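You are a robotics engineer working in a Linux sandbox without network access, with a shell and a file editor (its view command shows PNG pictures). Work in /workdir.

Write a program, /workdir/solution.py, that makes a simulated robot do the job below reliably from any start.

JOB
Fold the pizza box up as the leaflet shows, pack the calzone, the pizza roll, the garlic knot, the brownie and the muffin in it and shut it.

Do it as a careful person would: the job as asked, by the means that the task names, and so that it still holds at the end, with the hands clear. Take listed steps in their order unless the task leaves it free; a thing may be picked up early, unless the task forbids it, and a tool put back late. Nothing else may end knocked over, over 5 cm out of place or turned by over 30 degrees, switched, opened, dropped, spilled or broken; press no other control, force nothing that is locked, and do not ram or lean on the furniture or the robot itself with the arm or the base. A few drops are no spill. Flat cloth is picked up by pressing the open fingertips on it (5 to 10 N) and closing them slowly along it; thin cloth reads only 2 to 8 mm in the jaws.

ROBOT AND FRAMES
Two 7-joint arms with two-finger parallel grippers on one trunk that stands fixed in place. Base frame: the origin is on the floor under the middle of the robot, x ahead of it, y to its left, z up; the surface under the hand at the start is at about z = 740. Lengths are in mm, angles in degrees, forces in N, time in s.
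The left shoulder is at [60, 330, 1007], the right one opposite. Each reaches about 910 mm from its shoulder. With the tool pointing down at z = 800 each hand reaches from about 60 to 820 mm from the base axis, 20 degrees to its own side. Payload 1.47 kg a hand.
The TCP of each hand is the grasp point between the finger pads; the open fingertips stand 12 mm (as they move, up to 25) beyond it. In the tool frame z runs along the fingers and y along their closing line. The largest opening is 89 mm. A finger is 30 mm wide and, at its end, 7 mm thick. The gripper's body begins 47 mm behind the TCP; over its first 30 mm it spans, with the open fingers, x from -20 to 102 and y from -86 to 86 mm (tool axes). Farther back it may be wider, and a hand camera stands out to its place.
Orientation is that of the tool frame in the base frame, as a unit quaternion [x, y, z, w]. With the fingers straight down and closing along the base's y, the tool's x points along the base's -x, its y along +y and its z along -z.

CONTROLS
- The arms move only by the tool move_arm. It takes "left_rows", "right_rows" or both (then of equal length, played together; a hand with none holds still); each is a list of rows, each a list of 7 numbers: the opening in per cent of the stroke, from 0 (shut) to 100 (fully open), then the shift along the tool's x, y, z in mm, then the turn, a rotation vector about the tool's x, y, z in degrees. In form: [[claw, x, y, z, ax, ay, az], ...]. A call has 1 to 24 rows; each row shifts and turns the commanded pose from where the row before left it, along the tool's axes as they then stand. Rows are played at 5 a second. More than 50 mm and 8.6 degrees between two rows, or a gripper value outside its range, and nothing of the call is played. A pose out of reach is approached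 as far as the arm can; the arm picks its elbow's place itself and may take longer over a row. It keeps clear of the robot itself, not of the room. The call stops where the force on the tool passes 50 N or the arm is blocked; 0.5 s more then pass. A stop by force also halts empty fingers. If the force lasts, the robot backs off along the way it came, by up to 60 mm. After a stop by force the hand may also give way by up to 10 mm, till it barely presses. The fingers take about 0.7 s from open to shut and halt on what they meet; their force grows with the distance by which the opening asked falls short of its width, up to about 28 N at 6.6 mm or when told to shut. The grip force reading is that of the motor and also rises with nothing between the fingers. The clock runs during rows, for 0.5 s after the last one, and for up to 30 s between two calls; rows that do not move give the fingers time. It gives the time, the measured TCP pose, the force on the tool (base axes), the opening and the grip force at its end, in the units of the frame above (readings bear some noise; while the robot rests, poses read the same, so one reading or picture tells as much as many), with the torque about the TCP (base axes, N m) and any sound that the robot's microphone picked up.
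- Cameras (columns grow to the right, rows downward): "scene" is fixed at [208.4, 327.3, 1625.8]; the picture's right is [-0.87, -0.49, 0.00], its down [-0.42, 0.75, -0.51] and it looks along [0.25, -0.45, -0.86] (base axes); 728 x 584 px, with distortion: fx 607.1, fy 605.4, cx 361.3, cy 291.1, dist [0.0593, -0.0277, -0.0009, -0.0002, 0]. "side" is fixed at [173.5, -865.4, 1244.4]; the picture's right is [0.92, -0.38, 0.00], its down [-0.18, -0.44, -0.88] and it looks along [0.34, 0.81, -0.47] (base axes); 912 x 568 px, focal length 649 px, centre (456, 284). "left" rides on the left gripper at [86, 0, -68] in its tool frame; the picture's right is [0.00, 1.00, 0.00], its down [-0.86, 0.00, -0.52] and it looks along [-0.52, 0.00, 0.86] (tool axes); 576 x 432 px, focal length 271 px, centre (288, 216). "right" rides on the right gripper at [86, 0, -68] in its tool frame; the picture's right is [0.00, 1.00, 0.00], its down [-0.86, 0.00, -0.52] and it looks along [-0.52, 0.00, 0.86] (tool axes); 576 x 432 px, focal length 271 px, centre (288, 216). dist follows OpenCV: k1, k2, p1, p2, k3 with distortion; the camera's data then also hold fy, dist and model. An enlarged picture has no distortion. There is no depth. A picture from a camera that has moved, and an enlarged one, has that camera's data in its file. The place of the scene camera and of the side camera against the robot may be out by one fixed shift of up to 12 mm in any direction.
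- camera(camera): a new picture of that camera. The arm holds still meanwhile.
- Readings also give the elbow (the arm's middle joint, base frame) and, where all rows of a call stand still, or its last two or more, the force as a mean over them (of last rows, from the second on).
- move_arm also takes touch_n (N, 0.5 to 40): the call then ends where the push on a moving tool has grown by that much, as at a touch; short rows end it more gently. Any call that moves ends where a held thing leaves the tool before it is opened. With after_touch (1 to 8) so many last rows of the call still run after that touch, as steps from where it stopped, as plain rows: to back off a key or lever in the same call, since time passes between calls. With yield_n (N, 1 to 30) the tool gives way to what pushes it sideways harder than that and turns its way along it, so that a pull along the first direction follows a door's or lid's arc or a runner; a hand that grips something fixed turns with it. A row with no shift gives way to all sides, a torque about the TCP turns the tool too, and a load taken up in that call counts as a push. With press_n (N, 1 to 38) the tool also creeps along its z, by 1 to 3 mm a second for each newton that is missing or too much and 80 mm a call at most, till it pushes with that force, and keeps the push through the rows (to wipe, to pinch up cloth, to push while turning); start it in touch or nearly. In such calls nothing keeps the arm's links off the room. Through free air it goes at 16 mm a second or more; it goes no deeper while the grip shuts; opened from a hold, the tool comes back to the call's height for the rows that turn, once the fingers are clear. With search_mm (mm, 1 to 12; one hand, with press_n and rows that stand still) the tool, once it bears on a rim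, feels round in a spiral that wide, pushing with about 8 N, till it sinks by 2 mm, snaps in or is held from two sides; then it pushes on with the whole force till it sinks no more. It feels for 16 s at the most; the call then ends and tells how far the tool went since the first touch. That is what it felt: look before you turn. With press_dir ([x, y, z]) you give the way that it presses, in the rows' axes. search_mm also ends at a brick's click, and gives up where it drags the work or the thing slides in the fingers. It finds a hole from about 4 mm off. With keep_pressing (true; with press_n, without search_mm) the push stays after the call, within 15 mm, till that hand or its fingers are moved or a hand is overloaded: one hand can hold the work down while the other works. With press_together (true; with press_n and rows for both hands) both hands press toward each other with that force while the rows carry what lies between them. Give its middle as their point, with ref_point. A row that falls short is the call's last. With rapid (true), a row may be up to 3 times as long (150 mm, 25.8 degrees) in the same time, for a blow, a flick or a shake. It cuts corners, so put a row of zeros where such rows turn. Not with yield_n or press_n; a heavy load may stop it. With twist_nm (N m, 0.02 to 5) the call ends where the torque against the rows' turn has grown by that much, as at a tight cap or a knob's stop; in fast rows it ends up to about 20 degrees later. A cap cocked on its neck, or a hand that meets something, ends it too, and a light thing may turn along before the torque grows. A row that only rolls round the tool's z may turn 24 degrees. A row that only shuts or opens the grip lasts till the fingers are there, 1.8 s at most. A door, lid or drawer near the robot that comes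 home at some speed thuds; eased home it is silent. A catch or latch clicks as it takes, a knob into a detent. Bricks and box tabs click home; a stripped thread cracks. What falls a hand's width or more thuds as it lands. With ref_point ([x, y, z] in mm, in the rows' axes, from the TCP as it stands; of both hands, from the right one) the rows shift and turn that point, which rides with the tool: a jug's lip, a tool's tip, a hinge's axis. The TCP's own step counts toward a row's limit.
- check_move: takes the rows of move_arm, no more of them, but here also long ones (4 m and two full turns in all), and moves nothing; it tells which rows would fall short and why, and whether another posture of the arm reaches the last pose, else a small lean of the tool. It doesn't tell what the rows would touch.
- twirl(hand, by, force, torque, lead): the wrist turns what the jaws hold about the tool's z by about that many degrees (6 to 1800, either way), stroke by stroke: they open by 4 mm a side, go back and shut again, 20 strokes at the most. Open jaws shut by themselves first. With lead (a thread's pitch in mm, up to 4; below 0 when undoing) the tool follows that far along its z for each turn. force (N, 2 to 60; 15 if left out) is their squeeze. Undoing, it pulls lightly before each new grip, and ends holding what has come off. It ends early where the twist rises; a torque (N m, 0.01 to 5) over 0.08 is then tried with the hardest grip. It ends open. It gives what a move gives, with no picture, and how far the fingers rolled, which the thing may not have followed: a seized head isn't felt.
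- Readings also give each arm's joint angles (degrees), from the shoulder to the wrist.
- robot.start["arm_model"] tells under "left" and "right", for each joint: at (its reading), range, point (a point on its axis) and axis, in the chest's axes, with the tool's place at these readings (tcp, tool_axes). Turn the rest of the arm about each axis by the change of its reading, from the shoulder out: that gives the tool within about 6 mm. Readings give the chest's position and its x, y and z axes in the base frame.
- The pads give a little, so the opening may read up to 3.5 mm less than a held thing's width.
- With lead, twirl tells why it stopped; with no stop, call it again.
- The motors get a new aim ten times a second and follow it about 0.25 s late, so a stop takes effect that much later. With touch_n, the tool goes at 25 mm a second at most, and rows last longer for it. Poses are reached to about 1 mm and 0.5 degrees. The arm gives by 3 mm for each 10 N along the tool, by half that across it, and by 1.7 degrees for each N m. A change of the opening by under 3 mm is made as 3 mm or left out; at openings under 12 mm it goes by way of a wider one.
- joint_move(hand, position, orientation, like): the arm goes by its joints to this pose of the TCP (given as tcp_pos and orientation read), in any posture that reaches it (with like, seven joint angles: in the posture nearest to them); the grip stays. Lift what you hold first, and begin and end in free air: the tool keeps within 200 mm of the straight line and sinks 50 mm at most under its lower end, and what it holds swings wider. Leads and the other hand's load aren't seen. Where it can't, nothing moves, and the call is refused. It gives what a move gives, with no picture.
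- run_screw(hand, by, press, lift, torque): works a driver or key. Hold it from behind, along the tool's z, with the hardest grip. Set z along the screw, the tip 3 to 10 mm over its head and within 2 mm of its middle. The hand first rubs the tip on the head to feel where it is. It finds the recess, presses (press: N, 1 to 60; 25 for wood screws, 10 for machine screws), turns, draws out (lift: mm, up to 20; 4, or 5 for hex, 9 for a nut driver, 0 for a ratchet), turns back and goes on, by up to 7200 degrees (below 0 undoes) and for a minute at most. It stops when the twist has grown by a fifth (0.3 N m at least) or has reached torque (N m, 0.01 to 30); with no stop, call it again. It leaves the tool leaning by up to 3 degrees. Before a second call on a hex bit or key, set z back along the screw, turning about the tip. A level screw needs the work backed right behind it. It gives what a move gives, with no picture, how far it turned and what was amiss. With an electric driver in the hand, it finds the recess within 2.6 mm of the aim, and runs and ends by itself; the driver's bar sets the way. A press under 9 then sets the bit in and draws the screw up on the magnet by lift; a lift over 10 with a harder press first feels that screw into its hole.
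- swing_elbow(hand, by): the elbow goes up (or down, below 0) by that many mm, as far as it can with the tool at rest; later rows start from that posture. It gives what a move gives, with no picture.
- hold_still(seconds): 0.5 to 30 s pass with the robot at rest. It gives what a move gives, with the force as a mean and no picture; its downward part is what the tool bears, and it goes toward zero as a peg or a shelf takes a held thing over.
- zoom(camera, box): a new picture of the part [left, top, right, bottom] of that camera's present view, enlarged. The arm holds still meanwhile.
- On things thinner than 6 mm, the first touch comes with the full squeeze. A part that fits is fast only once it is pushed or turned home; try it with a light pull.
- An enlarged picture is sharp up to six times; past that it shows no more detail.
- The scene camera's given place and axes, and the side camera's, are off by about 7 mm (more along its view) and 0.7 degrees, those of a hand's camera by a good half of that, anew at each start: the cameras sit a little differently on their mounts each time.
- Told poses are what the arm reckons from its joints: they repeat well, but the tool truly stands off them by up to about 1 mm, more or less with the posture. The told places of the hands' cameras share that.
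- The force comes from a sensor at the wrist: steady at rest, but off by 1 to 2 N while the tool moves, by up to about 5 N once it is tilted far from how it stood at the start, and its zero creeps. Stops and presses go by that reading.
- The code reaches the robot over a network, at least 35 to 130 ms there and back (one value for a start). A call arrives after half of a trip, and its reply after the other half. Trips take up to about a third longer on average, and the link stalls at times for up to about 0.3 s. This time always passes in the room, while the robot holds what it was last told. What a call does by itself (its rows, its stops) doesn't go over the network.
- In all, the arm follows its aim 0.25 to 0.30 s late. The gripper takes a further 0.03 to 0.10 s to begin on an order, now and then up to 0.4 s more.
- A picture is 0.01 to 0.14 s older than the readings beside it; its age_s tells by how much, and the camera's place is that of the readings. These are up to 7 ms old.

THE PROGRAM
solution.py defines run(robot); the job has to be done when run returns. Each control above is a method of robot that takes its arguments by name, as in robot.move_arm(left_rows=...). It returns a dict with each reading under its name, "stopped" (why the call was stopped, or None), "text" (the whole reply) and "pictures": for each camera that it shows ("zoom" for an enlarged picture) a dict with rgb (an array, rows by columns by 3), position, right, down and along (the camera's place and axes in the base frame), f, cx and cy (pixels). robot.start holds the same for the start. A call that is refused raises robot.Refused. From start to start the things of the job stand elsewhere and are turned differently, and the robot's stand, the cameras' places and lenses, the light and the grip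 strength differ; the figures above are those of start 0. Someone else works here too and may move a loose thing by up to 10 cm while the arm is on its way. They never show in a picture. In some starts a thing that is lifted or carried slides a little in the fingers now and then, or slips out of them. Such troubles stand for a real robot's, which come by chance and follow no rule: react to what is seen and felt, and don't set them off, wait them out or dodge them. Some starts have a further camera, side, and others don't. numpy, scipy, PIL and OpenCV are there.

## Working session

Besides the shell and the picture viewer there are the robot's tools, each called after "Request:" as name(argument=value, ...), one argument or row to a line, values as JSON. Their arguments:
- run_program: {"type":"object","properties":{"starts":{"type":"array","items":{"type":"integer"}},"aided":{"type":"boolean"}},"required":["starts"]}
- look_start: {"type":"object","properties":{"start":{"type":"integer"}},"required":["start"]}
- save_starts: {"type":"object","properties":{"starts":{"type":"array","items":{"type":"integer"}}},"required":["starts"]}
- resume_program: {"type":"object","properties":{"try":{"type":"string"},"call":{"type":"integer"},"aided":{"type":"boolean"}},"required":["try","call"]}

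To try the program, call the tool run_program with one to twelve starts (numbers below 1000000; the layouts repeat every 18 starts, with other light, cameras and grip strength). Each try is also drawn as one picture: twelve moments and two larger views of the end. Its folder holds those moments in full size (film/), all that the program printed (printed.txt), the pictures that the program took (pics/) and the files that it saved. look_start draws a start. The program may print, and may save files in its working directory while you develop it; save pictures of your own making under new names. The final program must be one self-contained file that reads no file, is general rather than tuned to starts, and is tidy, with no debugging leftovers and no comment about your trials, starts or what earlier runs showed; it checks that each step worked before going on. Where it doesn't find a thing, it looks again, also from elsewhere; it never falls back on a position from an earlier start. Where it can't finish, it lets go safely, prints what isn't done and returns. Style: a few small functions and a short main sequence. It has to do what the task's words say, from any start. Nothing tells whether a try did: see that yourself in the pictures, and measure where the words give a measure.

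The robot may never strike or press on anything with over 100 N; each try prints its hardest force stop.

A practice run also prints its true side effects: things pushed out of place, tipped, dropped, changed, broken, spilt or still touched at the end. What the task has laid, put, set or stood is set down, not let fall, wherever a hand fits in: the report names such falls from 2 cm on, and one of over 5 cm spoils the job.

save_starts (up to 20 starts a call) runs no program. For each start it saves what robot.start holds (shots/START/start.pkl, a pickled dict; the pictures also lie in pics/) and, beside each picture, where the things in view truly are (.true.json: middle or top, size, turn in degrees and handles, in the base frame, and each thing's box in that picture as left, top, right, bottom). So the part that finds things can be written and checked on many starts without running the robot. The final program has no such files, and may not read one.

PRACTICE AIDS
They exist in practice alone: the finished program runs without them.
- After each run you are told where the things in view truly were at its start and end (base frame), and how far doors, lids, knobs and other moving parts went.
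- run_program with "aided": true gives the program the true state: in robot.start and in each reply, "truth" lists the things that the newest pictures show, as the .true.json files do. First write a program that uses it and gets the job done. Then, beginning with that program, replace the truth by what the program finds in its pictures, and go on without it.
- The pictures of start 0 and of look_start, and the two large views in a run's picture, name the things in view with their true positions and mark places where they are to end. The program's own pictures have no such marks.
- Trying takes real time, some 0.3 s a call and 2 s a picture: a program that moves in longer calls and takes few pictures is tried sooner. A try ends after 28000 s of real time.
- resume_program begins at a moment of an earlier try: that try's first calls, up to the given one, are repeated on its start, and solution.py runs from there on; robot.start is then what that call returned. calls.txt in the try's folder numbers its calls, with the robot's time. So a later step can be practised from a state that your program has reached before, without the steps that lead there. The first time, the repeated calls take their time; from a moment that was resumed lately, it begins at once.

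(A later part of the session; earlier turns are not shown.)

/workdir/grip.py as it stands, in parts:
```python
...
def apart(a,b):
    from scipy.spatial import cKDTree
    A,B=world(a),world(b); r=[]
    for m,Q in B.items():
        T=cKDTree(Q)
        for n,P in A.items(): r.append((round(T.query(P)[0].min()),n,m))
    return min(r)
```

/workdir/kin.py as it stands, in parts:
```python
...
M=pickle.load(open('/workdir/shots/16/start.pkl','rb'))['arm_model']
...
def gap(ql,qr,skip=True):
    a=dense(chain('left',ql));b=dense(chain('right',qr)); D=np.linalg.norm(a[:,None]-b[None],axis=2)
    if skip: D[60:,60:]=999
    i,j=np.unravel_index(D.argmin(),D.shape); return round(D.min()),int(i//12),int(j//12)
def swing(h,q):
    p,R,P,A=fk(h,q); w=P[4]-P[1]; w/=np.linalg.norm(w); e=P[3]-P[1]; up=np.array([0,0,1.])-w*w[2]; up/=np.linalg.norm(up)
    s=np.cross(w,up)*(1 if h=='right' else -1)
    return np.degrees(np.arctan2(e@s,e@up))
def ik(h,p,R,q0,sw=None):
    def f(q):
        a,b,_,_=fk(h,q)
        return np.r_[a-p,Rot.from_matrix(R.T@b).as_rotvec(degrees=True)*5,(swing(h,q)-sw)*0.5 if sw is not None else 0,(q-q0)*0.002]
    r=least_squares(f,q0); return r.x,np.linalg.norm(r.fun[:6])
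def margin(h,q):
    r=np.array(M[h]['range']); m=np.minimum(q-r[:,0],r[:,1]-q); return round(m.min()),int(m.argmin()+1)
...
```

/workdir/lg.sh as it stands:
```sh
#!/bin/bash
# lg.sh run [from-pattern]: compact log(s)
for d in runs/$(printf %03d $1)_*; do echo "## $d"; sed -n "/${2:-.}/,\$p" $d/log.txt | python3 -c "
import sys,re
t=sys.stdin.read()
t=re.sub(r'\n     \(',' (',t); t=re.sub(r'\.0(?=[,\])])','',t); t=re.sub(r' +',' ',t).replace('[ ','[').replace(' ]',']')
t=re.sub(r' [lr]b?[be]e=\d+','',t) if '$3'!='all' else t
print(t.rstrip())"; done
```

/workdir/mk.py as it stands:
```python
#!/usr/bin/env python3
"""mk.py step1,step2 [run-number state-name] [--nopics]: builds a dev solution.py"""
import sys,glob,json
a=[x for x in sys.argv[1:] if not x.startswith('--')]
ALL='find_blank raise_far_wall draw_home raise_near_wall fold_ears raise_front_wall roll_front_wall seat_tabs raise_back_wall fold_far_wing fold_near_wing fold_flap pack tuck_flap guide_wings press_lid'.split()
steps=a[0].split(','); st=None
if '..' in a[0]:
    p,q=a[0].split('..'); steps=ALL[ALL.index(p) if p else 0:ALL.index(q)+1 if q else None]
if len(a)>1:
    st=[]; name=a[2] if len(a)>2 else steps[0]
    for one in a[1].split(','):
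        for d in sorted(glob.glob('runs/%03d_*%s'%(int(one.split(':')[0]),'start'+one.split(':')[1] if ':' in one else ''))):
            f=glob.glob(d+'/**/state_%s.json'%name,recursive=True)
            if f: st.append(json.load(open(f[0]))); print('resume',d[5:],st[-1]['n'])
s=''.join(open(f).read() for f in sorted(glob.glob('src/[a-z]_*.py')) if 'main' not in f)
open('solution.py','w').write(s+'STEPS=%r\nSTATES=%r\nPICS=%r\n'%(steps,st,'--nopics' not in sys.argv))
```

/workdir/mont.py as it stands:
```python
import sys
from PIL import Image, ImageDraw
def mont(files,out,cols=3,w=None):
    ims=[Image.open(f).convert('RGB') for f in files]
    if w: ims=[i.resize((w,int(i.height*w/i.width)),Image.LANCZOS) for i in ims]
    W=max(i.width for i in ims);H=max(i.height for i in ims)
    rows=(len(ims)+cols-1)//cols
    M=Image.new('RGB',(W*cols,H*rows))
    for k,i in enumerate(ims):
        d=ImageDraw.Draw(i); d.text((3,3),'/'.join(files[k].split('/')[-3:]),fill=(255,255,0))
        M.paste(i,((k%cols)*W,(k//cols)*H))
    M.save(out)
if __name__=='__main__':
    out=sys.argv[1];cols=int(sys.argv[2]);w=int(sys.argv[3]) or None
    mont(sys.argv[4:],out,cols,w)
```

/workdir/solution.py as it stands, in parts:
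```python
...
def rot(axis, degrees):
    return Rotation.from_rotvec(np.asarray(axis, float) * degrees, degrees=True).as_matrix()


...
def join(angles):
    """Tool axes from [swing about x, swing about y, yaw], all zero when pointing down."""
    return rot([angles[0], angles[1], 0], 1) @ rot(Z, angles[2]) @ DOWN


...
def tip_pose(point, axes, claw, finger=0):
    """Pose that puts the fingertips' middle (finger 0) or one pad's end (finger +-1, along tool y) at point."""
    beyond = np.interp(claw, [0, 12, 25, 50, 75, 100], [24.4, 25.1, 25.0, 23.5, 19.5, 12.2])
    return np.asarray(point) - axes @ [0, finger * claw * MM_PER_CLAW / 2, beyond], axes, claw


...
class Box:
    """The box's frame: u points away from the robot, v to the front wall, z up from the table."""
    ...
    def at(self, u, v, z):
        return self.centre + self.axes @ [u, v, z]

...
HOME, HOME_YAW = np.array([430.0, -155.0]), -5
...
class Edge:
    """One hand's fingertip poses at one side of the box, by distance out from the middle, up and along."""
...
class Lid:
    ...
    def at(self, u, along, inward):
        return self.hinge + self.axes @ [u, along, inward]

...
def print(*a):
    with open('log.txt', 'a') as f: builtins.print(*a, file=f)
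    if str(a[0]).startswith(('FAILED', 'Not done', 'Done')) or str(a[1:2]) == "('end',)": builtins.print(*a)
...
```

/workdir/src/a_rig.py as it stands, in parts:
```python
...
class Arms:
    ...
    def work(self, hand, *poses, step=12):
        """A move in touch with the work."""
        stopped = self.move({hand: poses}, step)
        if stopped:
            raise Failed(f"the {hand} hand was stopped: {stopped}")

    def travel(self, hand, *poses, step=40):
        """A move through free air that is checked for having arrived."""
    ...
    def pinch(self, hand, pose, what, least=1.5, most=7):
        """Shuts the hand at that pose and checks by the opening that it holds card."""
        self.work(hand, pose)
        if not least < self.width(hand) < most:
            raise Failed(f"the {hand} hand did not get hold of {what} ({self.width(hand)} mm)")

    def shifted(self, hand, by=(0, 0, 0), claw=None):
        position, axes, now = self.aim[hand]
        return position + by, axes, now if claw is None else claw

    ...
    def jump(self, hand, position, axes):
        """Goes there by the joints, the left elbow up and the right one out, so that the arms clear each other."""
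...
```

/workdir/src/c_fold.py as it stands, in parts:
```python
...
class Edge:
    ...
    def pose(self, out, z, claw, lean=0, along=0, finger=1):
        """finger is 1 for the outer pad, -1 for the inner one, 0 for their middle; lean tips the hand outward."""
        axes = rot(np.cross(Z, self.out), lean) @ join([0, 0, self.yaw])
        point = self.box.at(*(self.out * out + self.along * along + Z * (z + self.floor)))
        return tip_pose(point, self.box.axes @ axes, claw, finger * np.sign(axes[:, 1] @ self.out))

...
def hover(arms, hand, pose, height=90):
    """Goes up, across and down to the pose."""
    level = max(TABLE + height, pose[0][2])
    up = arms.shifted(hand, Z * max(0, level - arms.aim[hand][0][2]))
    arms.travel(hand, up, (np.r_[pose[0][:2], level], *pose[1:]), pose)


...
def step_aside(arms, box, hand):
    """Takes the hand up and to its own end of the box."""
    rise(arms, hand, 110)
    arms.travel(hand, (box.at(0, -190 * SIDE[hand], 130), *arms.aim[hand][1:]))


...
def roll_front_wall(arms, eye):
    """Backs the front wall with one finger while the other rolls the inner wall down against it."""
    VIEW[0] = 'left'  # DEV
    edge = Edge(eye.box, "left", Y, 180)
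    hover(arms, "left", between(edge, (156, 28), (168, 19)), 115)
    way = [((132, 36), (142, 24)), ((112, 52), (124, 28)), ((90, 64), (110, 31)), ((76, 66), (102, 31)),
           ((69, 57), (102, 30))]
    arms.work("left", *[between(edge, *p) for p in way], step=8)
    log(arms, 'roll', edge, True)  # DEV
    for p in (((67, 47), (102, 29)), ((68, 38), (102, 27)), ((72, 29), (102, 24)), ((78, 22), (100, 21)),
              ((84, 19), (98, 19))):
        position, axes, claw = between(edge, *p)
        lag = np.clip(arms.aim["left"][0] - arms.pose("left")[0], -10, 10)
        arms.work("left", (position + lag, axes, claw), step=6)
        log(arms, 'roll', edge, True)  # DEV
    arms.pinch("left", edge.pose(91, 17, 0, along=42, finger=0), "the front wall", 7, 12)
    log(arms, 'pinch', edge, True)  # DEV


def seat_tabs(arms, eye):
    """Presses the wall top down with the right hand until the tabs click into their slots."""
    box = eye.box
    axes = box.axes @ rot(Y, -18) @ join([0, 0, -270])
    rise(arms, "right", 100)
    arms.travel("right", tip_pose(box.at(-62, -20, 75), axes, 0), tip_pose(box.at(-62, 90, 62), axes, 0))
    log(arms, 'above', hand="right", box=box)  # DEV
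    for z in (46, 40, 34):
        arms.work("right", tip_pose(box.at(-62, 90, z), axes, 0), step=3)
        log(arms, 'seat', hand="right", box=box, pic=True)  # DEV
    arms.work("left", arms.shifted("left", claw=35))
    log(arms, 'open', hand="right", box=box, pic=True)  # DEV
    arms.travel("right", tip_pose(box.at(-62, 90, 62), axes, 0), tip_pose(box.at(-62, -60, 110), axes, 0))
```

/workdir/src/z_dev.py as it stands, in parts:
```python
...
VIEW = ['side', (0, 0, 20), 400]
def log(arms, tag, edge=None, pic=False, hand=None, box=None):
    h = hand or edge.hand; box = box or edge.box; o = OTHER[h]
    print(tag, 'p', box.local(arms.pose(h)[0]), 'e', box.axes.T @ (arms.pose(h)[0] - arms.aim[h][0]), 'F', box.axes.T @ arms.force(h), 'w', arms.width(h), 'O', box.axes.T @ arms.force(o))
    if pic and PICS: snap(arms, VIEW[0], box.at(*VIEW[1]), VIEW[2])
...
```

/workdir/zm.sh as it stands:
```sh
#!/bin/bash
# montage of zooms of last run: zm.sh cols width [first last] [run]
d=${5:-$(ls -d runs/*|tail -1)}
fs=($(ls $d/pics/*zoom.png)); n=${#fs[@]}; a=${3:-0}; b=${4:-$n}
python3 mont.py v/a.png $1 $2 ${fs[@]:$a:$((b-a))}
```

```bash
cd /workdir; ./lg.sh 57 | cut -c1-200; ./zm.sh 4 400
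```

```text
## runs/057_start22
state 124 [430.6183214438985, -159.7641974585754, -4.869130237225696]
== roll_front_wall call 124 t 214.7
roll p [42.1 101.1 62.2] e [0.1 0.6 0.4] F [0.2 1.9 -0.3] w 42.4 O [-0.2 -1.7 15.6] ([431, -158, 741], 176, 0) lfe=86 wt=20 iw=70 fw=79 rs=77 ls=76
STOPPED stopped in row 2 (left hand): the held thing left the tool; the commanded pose is now the measured one
roll p [42.5 93.9 61.4] e [0.5 -0.9 2.6] F [-1.1 -0.6 4.3] w 40.0 O [0.2 -0.3 2.9] ([431, -158, 741], 176, 0) lfe=89 wt=21 iw=79 fw=83 rs=78 ls=78
roll p [42.7 88.7 61.] e [1.2 -4.6 8.2] F [-3.3 -3. 12.6] w 37.9 O [0.7 -0.1 2.9] ([431, -158, 741], 176, 0) lfe=93 wt=16 iw=89 fw=87 rs=80 ls=80
roll p [41.4 94.1 44.6] e [0.7 -1.5 2.2] F [0.6 -2.9 4.2] w 31.2 O [0.2 0.6 3.2] ([431, -156, 741], 176, 0) lfe=89 wt=31 iw=114 fw=89 rs=85 ls=85
roll p [41.4 90.6 45.8] e [0.1 -1. 1.5] F [-0.4 -1.7 4.4] w 24.0 O [0.1 0.3 3.3] ([431, -155, 741], 176, 0) lfe=90 wt=32 iw=116 fw=89 ls=86 rs=86
roll p [41.7 91.8 43.7] e [-0.2 -0.1 1.2] F [-3.6 0.6 6.8] w 18.0 O [0.5 0.6 3.2] ([431, -155, 741], 176, 0) lfe=90 wt=36 iw=124 fw=90 ls=86 rs=86
FAILED roll_front_wall the left hand did not get hold of the front wall (13.7 mm)
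 after ([432, -156, 741], 176, 0) lfe=90 wt=46 iw=124 fw=91 rs=87 ls=87
```

View /workdir/v/a.png

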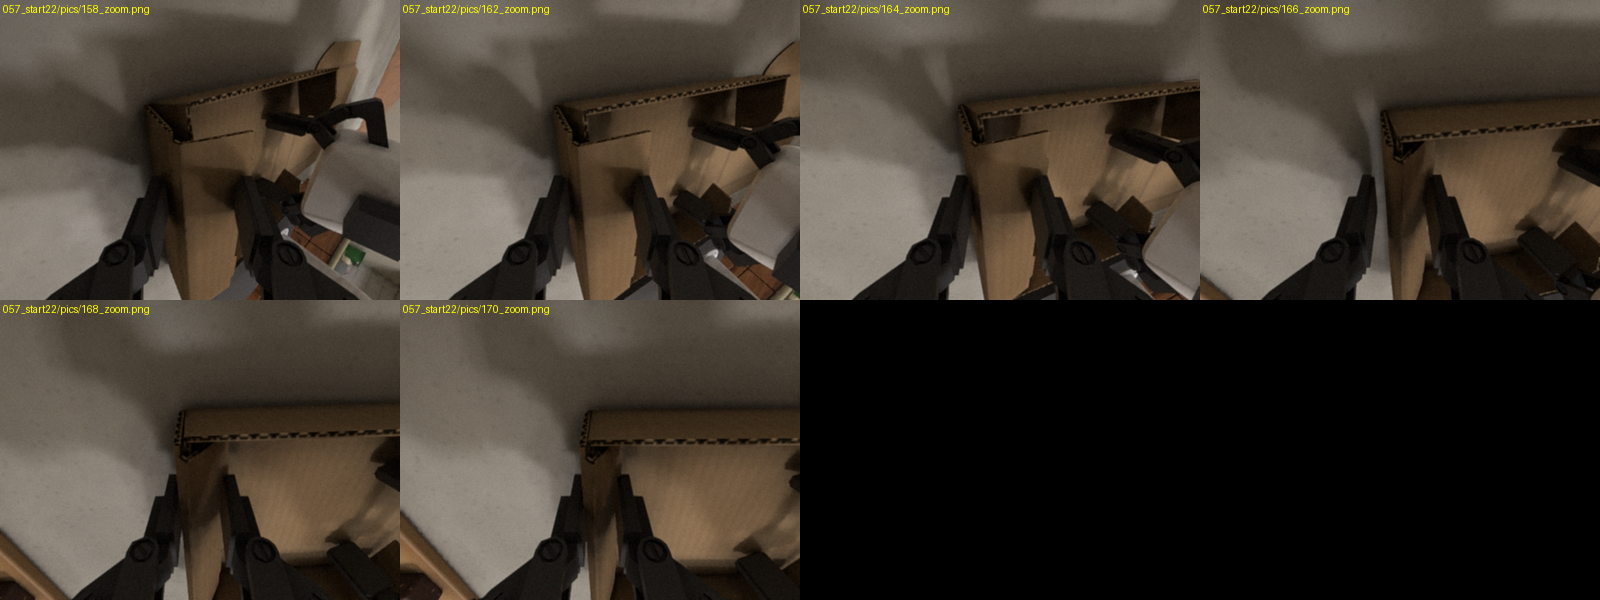

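```bash
cd /workdir; python3 - <<'E'
s=open('src/c_fold.py').read()
s=s.replace('''    arms.pinch("left", edge.pose(91, 17, 0, along=42, finger=0), "the front wall", 7, 12)
    log(arms, 'pinch', edge, True)  # DEV
''','''    arms.pinch("left", edge.pose(91, 17, 0, along=42, finger=0), "the front wall", 7, 18)
    log(arms, 'pinch', edge, True)  # DEV
    for z in (11, 5, 0):
        arms.work("left", edge.pose(91, z, 0, along=42, finger=0), step=3)
        log(arms, 'down', edge, True)  # DEV
''')
s=s.replace('''        arms.work("left", (position + lag, axes, claw), step=6)
        log(arms, 'roll', edge, True)  # DEV''','''        arms.work("left", (position + lag, axes, claw), step=6)
        log(arms, 'roll', edge)  # DEV''')
open('src/c_fold.py','w').write(s)
E
./mk.py roll_front_wall..seat_tabs 56
```

```text
resume 056_start22 124
```

Request:
resume_program(
  try="056_start22",
  call=124,
  aided=true,
)

```text
start 22: the program ran to its end; ended at 243 s after 24 calls; force stops 0; side effects: pizza box front is still touched; pizza box inner is still touched; picture: runs/058_start22/film.png
truly, at the start (base frame, mm): pizza box middle [351.0, -175.0, 741.0], turned -179.0 degrees; calzone middle [315.0, 192.0, 764.0], turned -89.0 degrees; pizza box inside top [351.0, -176.0, 743.0], turned -179.0 degrees; pizza roll middle [417.0, 196.0, 763.0], turned -89.0 degrees; garlic knot middle [519.0, 197.0, 763.0], turned -89.0 degrees; brownie middle [367.0, 123.0, 763.0], turned -89.0 degrees; muffin middle [469.0, 125.0, 766.0], turned -89.0 degrees; pizza box left front ear middle [459.0, -54.0, 741.0], turned to -0.0 degrees (shut 90.0, open 0.0); pizza box left side middle [462.0, -172.0, 741.0], turned to 0.0 degrees (shut 90.0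, open 0.0); pizza box front wall middle [349.0, -59.0, 741.0], turned to -0.0 degrees (shut 90.0, open 0.0); pizza box wall top middle [348.0, -34.0, 741.0], turned to 0.0 degrees (shut 90.0, open 0.0); pizza box inner wall middle [348.0, -9.0, 741.0], turned to 0.0 degrees (shut 90.0, open 0.0); pizza box right front ear middle [238.0, -59.0, 741.0], turned to -0.0 degrees (shut 90.0, open 0.0); bread board middle [417.0, 160.0, 746.0], turned -89.0 degrees; pizza box left back ear middle [464.0, -287.0, 741.0], turned to 0.0 degrees (shut 90.0, open 0.0); pizza box right side middle [240.0, -177.0, 741.0], turned to 0.0 degrees (shut 90.0, open 0.0)
truly, at the end (base frame, mm): pizza box middle [433.0, -161.0, 742.0], turned 175.0 degrees; calzone middle [315.0, 192.0, 764.0], turned -89.0 degrees; pizza box inside top [433.0, -162.0, 743.0], turned 175.0 degrees; pizza roll middle [417.0, 196.0, 763.0], turned -89.0 degrees; garlic knot middle [519.0, 197.0, 763.0], turned -89.0 degrees; brownie middle [367.0, 123.0, 763.0], turned -89.0 degrees; muffin middle [469.0, 125.0, 766.0], turned -89.0 degrees; pizza box left front ear middle [503.0, -76.0, 764.0], turned to 90.0 degrees (shut 90.0, open 0.0); pizza box wall top middle [441.0, -71.0, 786.0], turned to 60.4 degrees (shut 90.0, open 0.0); pizza box inner wall middle [441.0, -73.0, 767.0], turned to 119.0 degrees (shut 90.0, open 0.0); pizza box front wall middle [441.0, -67.0, 763.0], turned to 90.6 degrees (shut 90.0, open 0.0); pizza box right front ear middle [378.0, -65.0, 764.0], turned to 90.0 degrees (shut 90.0, open 0.0); pizza box right side middle [343.0, -153.0, 763.0], turned to 87.7 degrees (shut 90.0, open 0.0); pizza box left side middle [523.0, -168.0, 763.0], turned to 87.7 degrees (shut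 90.0, open 0.0); pizza box right back ear middle [359.0, -249.0, 764.0], turned to 81.0 degrees (shut 90.0, open 0.0); pizza box left back ear middle [491.0, -261.0, 764.0], turned to 80.6 degrees (shut 90.0, open 0.0)
truly, parts that move: pizza box left front ear turns from 90 (shut) to 0 (open) degrees: -0 at the start, -0 to 94.7 on the way, 90 at the end; pizza box left side turns from 90 (shut) to 0 (open) degrees: 0 at the start, 0 to 87.7 on the way, 87.7 at the end; pizza box front wall turns from 90 (shut) to 0 (open) degrees: -0 at the start, -0 to 90.7 on the way, 90.6 at the end; pizza box wall top turns from 90 (shut) to 0 (open) degrees: 0 at the start, 0 to 60.4 on the way, 60.4 at the end; pizza box inner wall turns from 90 (shut) to 0 (open) degrees: 0 at the start, 0 to 124.2 on the way, 119 at the end; pizza box right front ear turns from 90 (shut) to 0 (open) degrees: -0 at the start, -0 to 92.2 on the way, 90 at the end; pizza box left back ear turns from 90 (shut) to 0 (open) degrees: 0 at the start, 0 to 80.7 on the way, 80.6 at the end; pizza box right side turns from 90 (shut) to 0 (open) degrees: 0 at the start, 0 to 87.7 on the way, 87.7 at the end
FAILED seat_tabs the right hand does not reach [369. -64. 825.]
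```

```bash
cd /workdir; ./lg.sh 58 | cut -c1-200; ./zm.sh 4 400
```

```text
## runs/058_start22
state 124 [430.6183214438985, -159.7641974585754, -4.869130237225696]
== roll_front_wall call 124 t 214.7
roll p [42.3 101. 61.8] e [0.3 0.6 0.] F [1.1 1.7 -0.7] w 42.8 O [-0.3 -1.6 15.7] ([431, -158, 741], 176, 0) lfe=86 wt=20 iw=72 fw=78 rs=77 ls=76 rfe=86
STOPPED stopped in row 2 (left hand): the held thing left the tool; the commanded pose is now the measured one
roll p [42.5 93.5 62.8] e [0.8 -1.3 3.6] F [-1.4 -0.2 4.8] w 40.4 O [0.2 -0.9 2.9]
roll p [42.6 88.2 61.3] e [1.4 -5.5 9.5] F [-3.3 -2.6 13.2] w 37.9 O [0.9 -0. 2.7]
STOPPED stopped in row 2 (left hand): the held thing left the tool; the commanded pose is now the measured one
roll p [40.6 96. 42.4] e [-0. -0.6 1.3] F [-0.8 -2.5 4.6] w 31.2 O [0.7 0.3 2.3]
roll p [41.9 92.2 44.1] e [-0.1 1.4 -1.1] F [1.3 1.2 -0.7] w 25.2 O [0. -1.5 3.5]
roll p [42.9 91.8 44.6] e [0.8 2.3 -0.5] F [1.7 3. -0.3] w 18.8 O [-0.3 -2.3 3.9]
pinch p [42.7 93.1 42.4] e [0.7 2.1 1.] F [0.2 3.3 2.3] w 15.6 O [-0.1 -2.1 3.7] ([430, -154, 741], 175, 0) lfe=90 wt=41 iw=124 fw=90 ls=87 rs=87 rfe=90
down p [43.6 93.1 42.] e [1.6 2.1 6.6] F [-3. 6.4 10.9] w 13.9 O [-0. -2. 3.4] ([431, -155, 741], 175, 0) lfe=90 wt=47 iw=123 fw=91 ls=87 rs=87 rfe=90
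down p [45.2 93.1 38.7] e [3.2 2.1 9.3] F [-2.1 7.9 15.5] w 9.6 O [0.2 -1.7 2.8] ([431, -157, 741], 174, 0) lfe=90 wt=58 iw=121 fw=91 rs=87 ls=87 rfe=90
down p [45.5 93. 38.5] e [3.5 2. 14.1] F [-5.4 10.5 23.] w 9.6 O [0.4 -1.5 2.5] ([431, -157, 741], 174, 0) lfe=90 wt=60 iw=120 fw=91 rs=88 ls=88 rfe=90
 after ([431, -157, 741], 174, 0) lfe=90 wt=60 iw=120 fw=91 rs=88 ls=88 rfe=90
== seat_tabs call 143 t 237.6
SHORT right [-2.5 -15. 1.6] 0.18883078371514653 [-86.6, 6.8, 127.7, 150.9, -43.4, 27, 173.7]
SHORT right [-2.2 -15.1 1.9] 0.1405155144018184 [-86.7, 6.9, 127.6, 151, -43.5, 27, 173.6]
SHORT right [-2.1 -15.1 1.9] 0.1405155144018184 [-86.7, 6.9, 127.6, 151, -43.5, 27, 173.6]
FAILED seat_tabs the right hand does not reach [369. -64. 825.]
 after ([433, -161, 742], 175, 0) lfe=90 wt=60 iw=119 fw=91 rfe=90 rs=88 ls=88
```

```bash
cd /workdir; cat kin.py; cat grip.py; cat k1.py | head -40
```

```text
import pickle,numpy as np,sys
from scipy.spatial.transform import Rotation as Rot
from scipy.optimize import least_squares
np.set_printoptions(precision=0,suppress=True,linewidth=200)
M=pickle.load(open('/workdir/shots/16/start.pkl','rb'))['arm_model']
def fk(h,q):
    m=M[h]; R=np.eye(3); t=np.array([0,0,1007.]); P=[];A=[]
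    for p,a,q0,qi in zip(m['point'],m['axis'],m['at'],q):
        p=np.array(p);a=np.array(a); P.append(R@p+t); A.append(R@a)
        r=Rot.from_rotvec(a*(qi-q0),degrees=True).as_matrix(); t=t+R@(p-r@p); R=R@r
    return R@np.array(m['tcp'])+t, R@np.array(m['tool_axes']).T, P, A
def chain(h,q):
    p,R,P,A=fk(h,q)
    a5=A[4]*np.sign(A[4]@(P[4]-P[3]))
    return np.array([P[1],P[2],P[3],P[4]-a5*342.5,P[4],P[6]-R[:,2]*97,P[6],p-R[:,2]*60])
def dense(c): return np.concatenate([np.linspace(a,b,12) for a,b in zip(c,c[1:])])
def gap(ql,qr,skip=True):
    a=dense(chain('left',ql));b=dense(chain('right',qr)); D=np.linalg.norm(a[:,None]-b[None],axis=2)
    if skip: D[60:,60:]=999
    i,j=np.unravel_index(D.argmin(),D.shape); return round(D.min()),int(i//12),int(j//12)
def swing(h,q):
    p,R,P,A=fk(h,q); w=P[4]-P[1]; w/=np.linalg.norm(w); e=P[3]-P[1]; up=np.array([0,0,1.])-w*w[2]; up/=np.linalg.norm(up)
    s=np.cross(w,up)*(1 if h=='right' else -1)
    return np.degrees(np.arctan2(e@s,e@up))
def ik(h,p,R,q0,sw=None):
    def f(q):
        a,b,_,_=fk(h,q)
        return np.r_[a-p,Rot.from_matrix(R.T@b).as_rotvec(degrees=True)*5,(swing(h,q)-sw)*0.5 if sw is not None else 0,(q-q0)*0.002]
    r=least_squares(f,q0); return r.x,np.linalg.norm(r.fun[:6])
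def margin(h,q):
    r=np.array(M[h]['range']); m=np.minimum(q-r[:,0],r[:,1]-q); return round(m.min()),int(m.argmin()+1)
if __name__=='__main__':
    L=[82.7,56.0,-30.8,66.7,27.8,64.3,141.5]
    for R in ([18.4,21.9,1.7,124.3,-0.9,33.8,111.0],[-38.6,43.2,61.9,120.5,-52.3,49.6,145.5],[-46.2,59.0,74.4,118.7,-67.4,63.2,153.0],[-48.9,71.1,81.6,118.0,-76.6,74.1,156.1]):
        print(gap(L,R),swing('right',R),fk('right',R)[0],swing('left',L))
    print(chain('left',L),chain('right',R))
import numpy as np, itertools
def boxpts(x,y,z,d=6):
    ax=[np.linspace(a,b,max(2,int(abs(b-a)/d)+1)) for a,b in (x,y,z)]
    P=np.array(list(itertools.product(*ax))); m=np.zeros(len(P),bool)
    for i,(a,b) in enumerate((x,y,z)): m|=np.isclose(P[:,i],a)|np.isclose(P[:,i],b)
    return P[m]
def parts(claw):
    w=claw*.887/2; t=np.interp(claw,[0,12,25,50,75,100],[24.4,25.1,25,23.5,19.5,12.2]); k=50+36*claw/100
    out={}
    for s,n in ((1,'+'),(-1,'-')):
        f=np.array([1,s,1])
        out['pad'+n]=boxpts((-15,15),(w,w+6),(t-40,t),3)*f
        out['back'+n]=boxpts((-8,8),(w+6,w+13),(t-40,t-9),3)*f
        out['link'+n]=np.concatenate([boxpts((-15,15),(y-14,y),(z,z+1)) for y,z in zip(np.linspace(w+16,k,7),np.linspace(t-38,t-57,7))]+[boxpts((-15,15),(30,k),(t-75,t-57))])*f
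    out['body']=boxpts((-35,28),(-52,52),(-200,-47),10)
    out['box']=boxpts((-52,-30),(-20,20),(-140,-80),10)
    out['cam']=np.r_[boxpts((78,110),(-25,25),(-98,-60),10),boxpts((28,78),(-10,10),(-120,-95),10)]
    return out
def world(pose):
    return {n:P@pose[1].T+pose[0] for n,P in parts(pose[2]).items()}
def lowest(pose,box,where):
    r=[]
    for n,P in world(pose).items():
        Q=(P-box.centre)@box.axes; m=where(Q)
        if m.any(): r.append((round(Q[m,2].min()),n))
    return min(r) if r else None
def apart(a,b):
    from scipy.spatial import cKDTree
    A,B=world(a),world(b); r=[]
    for m,Q in B.items():
        T=cKDTree(Q)
        for n,P in A.items(): r.append((round(T.query(P)[0].min()),n,m))
    return min(r)
from kin import *
import solution as S
from solution import *
np.set_printoptions(precision=0)
LAY=[(493,-127,-14),(458,-161,-4),(448,-166,-27),(438,-147,-1),(351,-175,1),(374,-173,-9),(516,-141,-14),(476,-153,-30),(486,-98,-5),(430,-129,19),(364,-138,-15),(379,-92,2),(430,-160,0),(430,-140,-15),(440,-130,-25)]
QL=np.array([60,30,0,90,0,60,120.]);QR=np.array([-46,59,74,118,-67,63,153.])
def pair(pl,pr,sl=0,sr=55):
    ql,el=ik('left',*pl[:2],QL,sl); qr,er=ik('right',*pr[:2],QR,sr)
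    return f"{gap(ql,qr)} L{margin('left',ql)}{'!' if el>1 else ''} R{margin('right',qr)}{'!' if er>1 else ''}"
if __name__=='__main__':
  for x,y,a in LAY:
    b=Box((x,y),a); n,f=Edge(b,'left'),Edge(b,'right')
    print((x,y,a),'pry',pair(n.pose(130,0,100,1.5),f.pose(120,25,60,5),0,0),'|',pair(n.pose(130,0,100,1.5),f.pose(120,25,60,5)),'over',pair(n.pose(130,0,100,1.5),f.pose(59,19,35,10)),'| near',pair(n.pose(120,25,60,5),f.pose(90,0,100,1.5)),'over',pair(n.pose(59,19,35,10),f.pose(89,7,0)),'ear',pair(n.pose(62,70,58,along=-120,finger=1),f.pose(89,7,0)))
```

```bash
cd /workdir; cat > k2.py <<'E'
from kin import *
import grip
from solution import *
import builtins; print=builtins.print
np.set_printoptions(precision=0)
QL=np.array([60,30,0,90,0,60,20.]);QR=np.array([-46,59,74,118,-67,63,153.])
print(np.array(M['right']['range']).T)
b=Box(HOME,HOME_YAW); e=Edge(b,'left',Y,180)
L=e.pose(91,10,0,along=42,finger=0)
ql,el=ik('left',*L[:2],QL,0); print(ql,el)
qr=np.array([-86.6,6.8,127.7,150.9,-43.4,27,173.7]); print('obs',gap(ql,qr),swing('right',qr),margin('right',qr))
for yaw in (-90,-180,-270):
  for lv,lu in ((0,-18),(20,-15),(30,-10),(30,-20)):
    R=tip_pose(b.at(-62,90,46),b.axes@rot(X,lv)@rot(Y,lu)@join([0,0,yaw]),0)
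    out=[]
    for sw in (10,30,55):
        q0=QR.copy(); q0[6]=-137+20-yaw
        qr,er=ik('right',*R[:2],q0,sw); out.append(f"{gap(ql,qr)} {margin('right',qr)}{'!' if er>1 else ''}")
    print(yaw,lv,lu,out,grip.apart(L,R))
E
python3 k2.py; grep -h "joint\|SHORT" runs/058*/calls.txt | tail -3 | cut -c1-300; tail -3 runs/058*/calls.txt | cut -c1-400
```

```text
[[-175. -116. -175.   -3. -175.  -95. -175.]
 [ 175.  118.  175.  181.  175.  178.  175.]]
[ 43.  35.  -0. 102.   0.  43.  38.] 4.334705781100675e-05
obs (129, 3, 5) 5.475796777765235 (1, 7)
-90 0 -18 ['(123, 3, 5) (34, 4)', '(123, 3, 5) (36, 4)', '(123, 3, 5) (38, 4)'] (22, 'box', 'link+')
-90 20 -15 ['(158, 3, 5) (27, 4)', '(158, 3, 5) (29, 4)', '(158, 3, 5) (29, 4)'] (18, 'box', 'link+')
-90 30 -10 ['(175, 4, 5) (28, 4)', '(175, 4, 5) (30, 4)', '(175, 4, 5) (29, 4)'] (14, 'box', 'body')
-90 30 -20 ['(190, 3, 6) (13, 4)', '(190, 3, 6) (30, 4)', '(190, 3, 6) (25, 4)'] (24, 'box', 'link+')
-180 0 -18 ['(123, 3, 5) (34, 4)', '(123, 3, 5) (36, 4)', '(123, 3, 5) (38, 4)'] (4, 'body', 'cam')
-180 20 -15 ['(158, 3, 5) (27, 4)', '(158, 3, 5) (29, 4)', '(158, 3, 5) (29, 4)'] (3, 'body', 'cam')
-180 30 -10 ['(175, 4, 5) (28, 4)', '(175, 4, 5) (30, 4)', '(175, 4, 5) (29, 4)'] (1, 'body', 'cam')
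-180 30 -20 ['(190, 3, 6) (13, 4)', '(190, 3, 6) (17, 4)', '(190, 3, 6) (25, 4)'] (2, 'body', 'cam')
-270 0 -18 ['(123, 3, 5) (-8, 7)', '(123, 3, 5) (-19, 7)', '(123, 3, 5) (-24, 7)'] (22, 'box', 'link-')
-270 20 -15 ['(158, 3, 5) (-19, 7)', '(158, 3, 5) (-27, 7)', '(158, 3, 5) (-25, 7)'] (18, 'box', 'link-')
-270 30 -10 ['(175, 4, 5) (-18, 7)', '(175, 4, 5) (-26, 7)', '(175, 4, 5) (-19, 7)'] (13, 'box', 'body')
-270 30 -20 ['(190, 3, 6) (13, 4)', '(190, 3, 6) (17, 4)', '(190, 3, 6) (-41, 7)'] (24, 'box', 'link-')
1 4.0 s joint_move
2 6.4 s joint_move
12 25.7 s joint_move
146 242.0 s move_arm
147 242.8 s move_arm
148 242.9 s camera
```

```bash
cd /workdir; python3 - <<'E'
s=open('src/c_fold.py').read()
a=s.index('def seat_tabs')
s=s[:a]+'''def seat_tabs(arms, eye):
    """Presses the wall top down with the right hand until the tabs click into their slots."""
    VIEW[0] = 'left'  # DEV
    box = eye.box
    axes = box.axes @ rot(X, 20) @ rot(Y, -20) @ join([0, 0, -90])
    step_aside(arms, box, "right")
    arms.jump("right", *tip_pose(box.at(-62, -120, 120), axes, 0)[:2])
    arms.travel("right", tip_pose(box.at(-62, 88, 62), axes, 0))
    log(arms, 'above', hand="right", box=box)  # DEV
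    for z in (44, 39, 34, 30):
        arms.work("right", tip_pose(box.at(-62, 88, z), axes, 0), step=3)
        log(arms, 'seat', hand="right", box=box, pic=True)  # DEV
    arms.work("left", arms.shifted("left", claw=35))
    log(arms, 'open', hand="right", box=box, pic=True)  # DEV
    arms.travel("right", tip_pose(box.at(-62, 88, 62), axes, 0), tip_pose(box.at(-62, -120, 120), axes, 0))
'''
s=s.replace('''    for z in (11, 5, 0):
        arms.work("left", edge.pose(91, z, 0, along=42, finger=0), step=3)
        log(arms, 'down', edge, True)  # DEV
''','''    arms.work("left", *[edge.pose(91, z, 0, along=42, finger=0) for z in (1, 7)], step=3)
    log(arms, 'down', edge, True)  # DEV
''')
open('src/c_fold.py','w').write(s)
E
./mk.py seat_tabs 58
```

```text
resume 058_start22 143
```

Request:
resume_program(
  try="058_start22",
  call=143,
  aided=true,
)

```text
start 22: the program ran to its end; ended at 242 s after 4 calls; force stops 0; side effects: pizza box front is still touched; pizza box inner is still touched; picture: runs/059_start22/film.png
truly, at the start (base frame, mm): pizza box middle [351.0, -175.0, 741.0], turned -179.0 degrees; calzone middle [315.0, 192.0, 764.0], turned -89.0 degrees; pizza box inside top [351.0, -176.0, 743.0], turned -179.0 degrees; pizza roll middle [417.0, 196.0, 763.0], turned -89.0 degrees; garlic knot middle [519.0, 197.0, 763.0], turned -89.0 degrees; brownie middle [367.0, 123.0, 763.0], turned -89.0 degrees; muffin middle [469.0, 125.0, 766.0], turned -89.0 degrees; pizza box left front ear middle [459.0, -54.0, 741.0], turned to -0.0 degrees (shut 90.0, open 0.0); pizza box left side middle [462.0, -172.0, 741.0], turned to 0.0 degrees (shut 90.0, open 0.0); pizza box front wall middle [349.0, -59.0, 741.0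], turned to -0.0 degrees (shut 90.0, open 0.0); pizza box wall top middle [348.0, -34.0, 741.0], turned to 0.0 degrees (shut 90.0, open 0.0); pizza box inner wall middle [348.0, -9.0, 741.0], turned to 0.0 degrees (shut 90.0, open 0.0); pizza box right front ear middle [238.0, -59.0, 741.0], turned to -0.0 degrees (shut 90.0, open 0.0); bread board middle [417.0, 160.0, 746.0], turned -89.0 degrees; pizza box left back ear middle [464.0, -287.0, 741.0], turned to 0.0 degrees (shut 90.0, open 0.0); pizza box right side middle [240.0, -177.0, 741.0], turned to 0.0 degrees (shut 90.0, open 0.0)
truly, at the end (base frame, mm): pizza box middle [433.0, -161.0, 741.0], turned 175.0 degrees; calzone middle [315.0, 192.0, 764.0], turned -89.0 degrees; pizza box inside top [433.0, -162.0, 743.0], turned 175.0 degrees; pizza roll middle [417.0, 196.0, 763.0], turned -89.0 degrees; garlic knot middle [519.0, 197.0, 763.0], turned -89.0 degrees; brownie middle [367.0, 123.0, 763.0], turned -89.0 degrees; muffin middle [469.0, 125.0, 766.0], turned -89.0 degrees; pizza box left front ear middle [503.0, -76.0, 764.0], turned to 90.0 degrees (shut 90.0, open 0.0); pizza box wall top middle [441.0, -70.0, 786.0], turned to 60.3 degrees (shut 90.0, open 0.0); pizza box inner wall middle [441.0, -73.0, 767.0], turned to 119.1 degrees (shut 90.0, open 0.0); pizza box front wall middle [441.0, -67.0, 763.0], turned to 90.6 degrees (shut 90.0, open 0.0); pizza box left side middle [523.0, -168.0, 763.0], turned to 87.6 degrees (shut 90.0, open 0.0); pizza box right front ear middle [378.0, -65.0, 764.0], turned to 90.0 degrees (shut 90.0, open 0.0); pizza box lid middle [414.0, -386.0, 742.0], turned to 0.0 degrees (shut 90.0, open 0.0); pizza box back wall middle [423.0, -276.0, 742.0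], turned to -0.0 degrees (shut 90.0, open 0.0); pizza box right back ear middle [359.0, -249.0, 764.0], turned to 81.0 degrees (shut 90.0, open 0.0)
truly, parts that move: pizza box left front ear turns from 90 (shut) to 0 (open) degrees: -0 at the start, -0 to 94.7 on the way, 90 at the end; pizza box left side turns from 90 (shut) to 0 (open) degrees: 0 at the start, 0 to 87.6 on the way, 87.6 at the end; pizza box front wall turns from 90 (shut) to 0 (open) degrees: -0 at the start, -0 to 90.7 on the way, 90.6 at the end; pizza box wall top turns from 90 (shut) to 0 (open) degrees: 0 at the start, 0 to 60.3 on the way, 60.3 at the end; pizza box inner wall turns from 90 (shut) to 0 (open) degrees: 0 at the start, 0 to 124.2 on the way, 119.1 at the end; pizza box right front ear turns from 90 (shut) to 0 (open) degrees: -0 at the start, -0 to 92.2 on the way, 90 at the end; pizza box left back ear turns from 90 (shut) to 0 (open) degrees: 0 at the start, 0 to 80.7 on the way, 80.6 at the end; pizza box right side turns from 90 (shut) to 0 (open) degrees: 0 at the start, 0 to 87.6 on the way, 87.6 at the end
FAILED seat_tabs ^^^^^^^^^^^^^^^^^^^^^^^^^^
              orientation=Rotation.from_matrix(axes).as_quat().tolist(),
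              ^^^^^^^^^^^^^^^^^^^^^^^^^^^^^^^^^^^^^^^^^^^^^^^^^^^^^^^^^^
              like=np.clip(like, -170, 170).tolist())
              ^^^^^^^^^^^^^^^^^^^^^^^^^^^^^^^^^^^^^^^
  File "solution.py", line 63, in call
    reply = getattr(self.robot, name)(**arguments)
  File "solution.py", line 1031, in g
    s.n += 1; r = f(**kw)
                  ~^^^^^^
           ~~~~~~~~~~~~^^
Refused: it found no way there; nothing moved
```

```bash
cd /workdir; ./lg.sh 59 | cut -c1-200; ./zm.sh 4 400
```

```text
## runs/059_start22
state 143 [430.6183214438985, -159.7641974585754, -4.869130237225696]
== seat_tabs call 143 t 237.8
FAILED seat_tabs ^^^^^^^^^^^^^^^^^^^^^^^^^^
 orientation=Rotation.from_matrix(axes).as_quat().tolist(),
 ^^^^^^^^^^^^^^^^^^^^^^^^^^^^^^^^^^^^^^^^^^^^^^^^^^^^^^^^^^
 like=np.clip(like, -170, 170).tolist())
 ^^^^^^^^^^^^^^^^^^^^^^^^^^^^^^^^^^^^^^^
 File "solution.py", line 63, in call
 reply = getattr(self.robot, name)(**arguments)
 File "solution.py", line 1031, in g
 s.n += 1; r = f(**kw)
 ~^^^^^^
 ~~~~~~~~~~~~^^
Refused: it found no way there; nothing moved

 after ([433, -161, 741], 175, 0) lfe=90 wt=60 iw=119 fw=91 ls=88 rfe=90ls: cannot access 'runs/059_start22/pics/*zoom.png': No such file or directory
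Traceback (most recent call last):
  File "/workdir/mont.py", line 15, in <module>
    mont(sys.argv[4:],out,cols,w)
    ~~~~^^^^^^^^^^^^^^^^^^^^^^^^^
  File "/workdir/mont.py", line 6, in mont
    W=max(i.width for i in ims);H=max(i.height for i in ims)
ValueError: max() iterable argument is empty
```

```bash
cd /workdir; python3 - <<'E'
s=open('src/c_fold.py').read()
s=s.replace('''    step_aside(arms, box, "right")
    arms.jump("right", *tip_pose(box.at(-62, -120, 120), axes, 0)[:2])
    arms.travel("right", tip_pose(box.at(-62, 88, 62), axes, 0))
''','''    hover(arms, "right", tip_pose(box.at(-30, -110, 90), *arms.aim["right"][1:]))
    arms.travel("right", tip_pose(box.at(-50, -110, 90), axes, 0), tip_pose(box.at(-62, 88, 62), axes, 0))
''')
open('src/c_fold.py','w').write(s)
E
./mk.py seat_tabs 58
```

```text
resume 058_start22 143
```

Request:
resume_program(
  try="058_start22",
  call=143,
  aided=true,
)

```text
start 22: the program ran to its end; ended at 248 s after 6 calls; force stops 0; side effects: pizza box front is still touched; pizza box inner is still touched; picture: runs/060_start22/film.png
truly, at the start (base frame, mm): pizza box middle [351.0, -175.0, 741.0], turned -179.0 degrees; calzone middle [315.0, 192.0, 764.0], turned -89.0 degrees; pizza box inside top [351.0, -176.0, 743.0], turned -179.0 degrees; pizza roll middle [417.0, 196.0, 763.0], turned -89.0 degrees; garlic knot middle [519.0, 197.0, 763.0], turned -89.0 degrees; brownie middle [367.0, 123.0, 763.0], turned -89.0 degrees; muffin middle [469.0, 125.0, 766.0], turned -89.0 degrees; pizza box left front ear middle [459.0, -54.0, 741.0], turned to -0.0 degrees (shut 90.0, open 0.0); pizza box left side middle [462.0, -172.0, 741.0], turned to 0.0 degrees (shut 90.0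, open 0.0); pizza box front wall middle [349.0, -59.0, 741.0], turned to -0.0 degrees (shut 90.0, open 0.0); pizza box wall top middle [348.0, -34.0, 741.0], turned to 0.0 degrees (shut 90.0, open 0.0); pizza box inner wall middle [348.0, -9.0, 741.0], turned to 0.0 degrees (shut 90.0, open 0.0); pizza box right front ear middle [238.0, -59.0, 741.0], turned to -0.0 degrees (shut 90.0, open 0.0); bread board middle [417.0, 160.0, 746.0], turned -89.0 degrees; pizza box left back ear middle [464.0, -287.0, 741.0], turned to 0.0 degrees (shut 90.0, open 0.0); pizza box right side middle [240.0, -177.0, 741.0], turned to 0.0 degrees (shut 90.0, open 0.0)
truly, at the end (base frame, mm): pizza box middle [433.0, -161.0, 741.0], turned 175.0 degrees; calzone middle [315.0, 192.0, 764.0], turned -89.0 degrees; pizza box inside top [433.0, -163.0, 743.0], turned 175.0 degrees; pizza roll middle [417.0, 196.0, 763.0], turned -89.0 degrees; garlic knot middle [519.0, 197.0, 763.0], turned -89.0 degrees; brownie middle [367.0, 123.0, 763.0], turned -89.0 degrees; muffin middle [469.0, 125.0, 766.0], turned -89.0 degrees; pizza box left front ear middle [503.0, -76.0, 764.0], turned to 90.0 degrees (shut 90.0, open 0.0); pizza box wall top middle [441.0, -71.0, 786.0], turned to 60.5 degrees (shut 90.0, open 0.0); pizza box inner wall middle [441.0, -74.0, 767.0], turned to 118.9 degrees (shut 90.0, open 0.0); pizza box front wall middle [441.0, -67.0, 763.0], turned to 90.6 degrees (shut 90.0, open 0.0); pizza box right back ear middle [359.0, -249.0, 764.0], turned to 81.0 degrees (shut 90.0, open 0.0); pizza box left side middle [523.0, -169.0, 763.0], turned to 87.7 degrees (shut 90.0, open 0.0); pizza box right front ear middle [378.0, -65.0, 764.0], turned to 90.0 degrees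 (shut 90.0, open 0.0); pizza box back wall middle [423.0, -276.0, 742.0], turned to -0.0 degrees (shut 90.0, open 0.0); pizza box right side middle [344.0, -153.0, 763.0], turned to 87.7 degrees (shut 90.0, open 0.0)
truly, parts that move: pizza box left front ear turns from 90 (shut) to 0 (open) degrees: -0 at the start, -0 to 90 on the way, 90 at the end; pizza box left side turns from 90 (shut) to 0 (open) degrees: 0 at the start, 0 to 87.7 on the way, 87.7 at the end; pizza box front wall turns from 90 (shut) to 0 (open) degrees: -0 at the start, -0 to 90.6 on the way, 90.6 at the end; pizza box wall top turns from 90 (shut) to 0 (open) degrees: 0 at the start, 0 to 60.5 on the way, 60.5 at the end; pizza box inner wall turns from 90 (shut) to 0 (open) degrees: 0 at the start, 0 to 119.8 on the way, 118.9 at the end; pizza box right front ear turns from 90 (shut) to 0 (open) degrees: -0 at the start, -0 to 90 on the way, 90 at the end; pizza box left back ear turns from 90 (shut) to 0 (open) degrees: 0 at the start, 0 to 80.6 on the way, 80.6 at the end; pizza box right side turns from 90 (shut) to 0 (open) degrees: 0 at the start, 0 to 87.7 on the way, 87.7 at the end
FAILED seat_tabs the right hand does not reach [367. -74. 824.]
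```

```bash
cd /workdir; ./lg.sh 60 | cut -c1-200; ./zm.sh 4 400
```

```text
## runs/060_start22
state 143 [430.6183214438985, -159.7641974585754, -4.869130237225696]
== seat_tabs call 143 t 237.8
SHORT right [-0. -197.4 26.1] 30.56164682364157 [-116.1, 95, 99.1, 167.8, -86.6, 71.9, 0.7]
SHORT right [0.2 -196.4 26.2] 30.119913525579413 [-115.8, 95, 99.1, 167.7, -86.5, 71.9, 0.3]
SHORT right [0.2 -196.4 26.2] 30.119913525579413 [-115.8, 95, 99.1, 167.7, -86.5, 71.9, 0.3]
FAILED seat_tabs the right hand does not reach [367. -74. 824.]
 after ([433, -161, 741], 175, 0) lfe=90 wt=60 iw=119 fw=91 ls=88 rfe=90 rs=88ls: cannot access 'runs/060_start22/pics/*zoom.png': No such file or directory
Traceback (most recent call last):
  File "/workdir/mont.py", line 15, in <module>
    mont(sys.argv[4:],out,cols,w)
    ~~~~^^^^^^^^^^^^^^^^^^^^^^^^^
  File "/workdir/mont.py", line 6, in mont
    W=max(i.width for i in ims);H=max(i.height for i in ims)
ValueError: max() iterable argument is empty
```

```bash
cd /workdir; cat > k2.py <<'E'
from kin import *
import grip
from solution import *
import builtins; print=builtins.print
np.set_printoptions(precision=0)
QL=np.array([60,30,0,90,0,60,20.]);QR=np.array([-46,59,74,118,-67,63,153.])
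b=Box(HOME,HOME_YAW); e=Edge(b,'left',Y,180)
L=e.pose(91,7,0,along=52,finger=0)
ql,el=ik('left',*L[:2],QL,0); print(ql,el)
for yaw in (-90,-60,-30):
  for lv,lu in ((20,-10),(25,-10),(30,-5),(30,-10)):
    R=tip_pose(b.at(-62,90,46),b.axes@rot(X,lv)@rot(Y,lu)@join([0,0,yaw]),0)
    out=[]
    for sw in (5,30,55):
        q0=QR.copy(); q0[6]=-137+20-yaw
        qr,er=ik('right',*R[:2],q0,sw); out.append(f"{gap(ql,qr)} {margin('right',qr)}{'!' if er>1 else ''}")
    print(yaw,lv,lu,out,grip.apart(L,R))
for p,lv,lu,yaw in (((0,-45,3),15,0,-270),((20,-80,90),10,0,-270),((20,-80,90),10,0,-180),((20,-80,90),10,0,-90),((-62,0,75),20,-10,-90),((20,-110,90),10,0,-180)):
    R=tip_pose(b.at(*p),b.axes@rot(X,lv)@rot(Y,lu)@join([0,0,yaw]),0)
    out=[]
    for sw in (5,30,55):
        q0=QR.copy(); q0[6]=-137+20-yaw
        qr,er=ik('right',*R[:2],q0,sw); out.append(f"{gap(ql,qr)} {margin('right',qr)} q4={qr[3]:.0f}")
    print(p,yaw,lv,lu,out,grip.apart(L,R))
E
python3 k2.py
```

```text
[43. 37. -0. 99.  0. 44. 38.] 3.9082486903115235e-05
-90 20 -10 ['(152, 3, 5) (23, 4)', '(152, 3, 5) (29, 4)', '(152, 3, 5) (31, 4)'] (23, 'box', 'body')
-90 25 -10 ['(165, 4, 5) (28, 4)', '(165, 4, 5) (29, 4)', '(165, 4, 5) (29, 4)'] (23, 'box', 'body')
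-90 30 -5 ['(170, 4, 5) (29, 4)', '(170, 4, 5) (26, 4)', '(170, 4, 5) (30, 4)'] (17, 'box', 'body')
-90 30 -10 ['(178, 4, 6) (30, 4)', '(178, 4, 6) (30, 4)', '(178, 4, 6) (29, 4)'] (23, 'box', 'link+')
-60 20 -10 ['(152, 3, 5) (23, 4)', '(152, 3, 5) (29, 4)', '(152, 3, 5) (31, 4)'] (18, 'box', 'body')
-60 25 -10 ['(165, 4, 5) (28, 4)', '(165, 4, 5) (29, 4)', '(165, 4, 5) (29, 4)'] (21, 'box', 'body')
-60 30 -5 ['(170, 4, 5) (26, 7)', '(170, 4, 5) (26, 4)', '(170, 4, 5) (30, 4)'] (17, 'box', 'link+')
-60 30 -10 ['(178, 4, 6) (30, 4)', '(178, 4, 6) (30, 4)', '(178, 4, 6) (29, 4)'] (22, 'box', 'link+')
-30 20 -10 ['(152, 3, 5) (23, 4)', '(152, 3, 5) (29, 4)', '(152, 3, 5) (31, 4)'] (19, 'box', 'body')
-30 25 -10 ['(165, 4, 5) (5, 7)', '(165, 4, 5) (29, 4)', '(165, 4, 5) (29, 4)'] (19, 'box', 'body')
-30 30 -5 ['(170, 4, 5) (-4, 7)', '(170, 4, 5) (26, 4)', '(170, 4, 5) (30, 4)'] (13, 'box', 'body')
-30 30 -10 ['(178, 4, 6) (30, 4)', '(178, 4, 6) (30, 4)', '(178, 4, 6) (29, 4)'] (19, 'box', 'body')
(0, -45, 3) -270 15 0 ['(209, 4, 5) (31, 4) q4=150', '(209, 4, 5) (33, 4) q4=148', '(209, 4, 5) (23, 7) q4=145'] (61, 'body', 'box')
(20, -80, 90) -270 10 0 ['(204, 4, 6) (35, 3) q4=145', '(204, 4, 6) (37, 4) q4=144', '(204, 4, 6) (31, 7) q4=141'] (86, 'body', 'box')
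(20, -80, 90) -180 10 0 ['(204, 4, 6) (35, 3) q4=145', '(204, 4, 6) (37, 4) q4=144', '(204, 4, 6) (40, 4) q4=141'] (80, 'body', 'body')
(20, -80, 90) -90 10 0 ['(204, 4, 6) (35, 3) q4=145', '(204, 4, 6) (37, 4) q4=144', '(204, 4, 6) (40, 4) q4=141'] (25, 'body', 'cam')
(-62, 0, 75) -90 20 -10 ['(208, 4, 6) (10, 3) q4=167', '(208, 4, 6) (16, 4) q4=165', '(208, 4, 6) (20, 4) q4=161'] (56, 'box', 'cam')
(20, -110, 90) -180 10 0 ['(233, 4, 6) (30, 3) q4=146', '(233, 4, 6) (36, 4) q4=145', '(233, 4, 6) (39, 4) q4=142'] (110, 'body', 'body')
```

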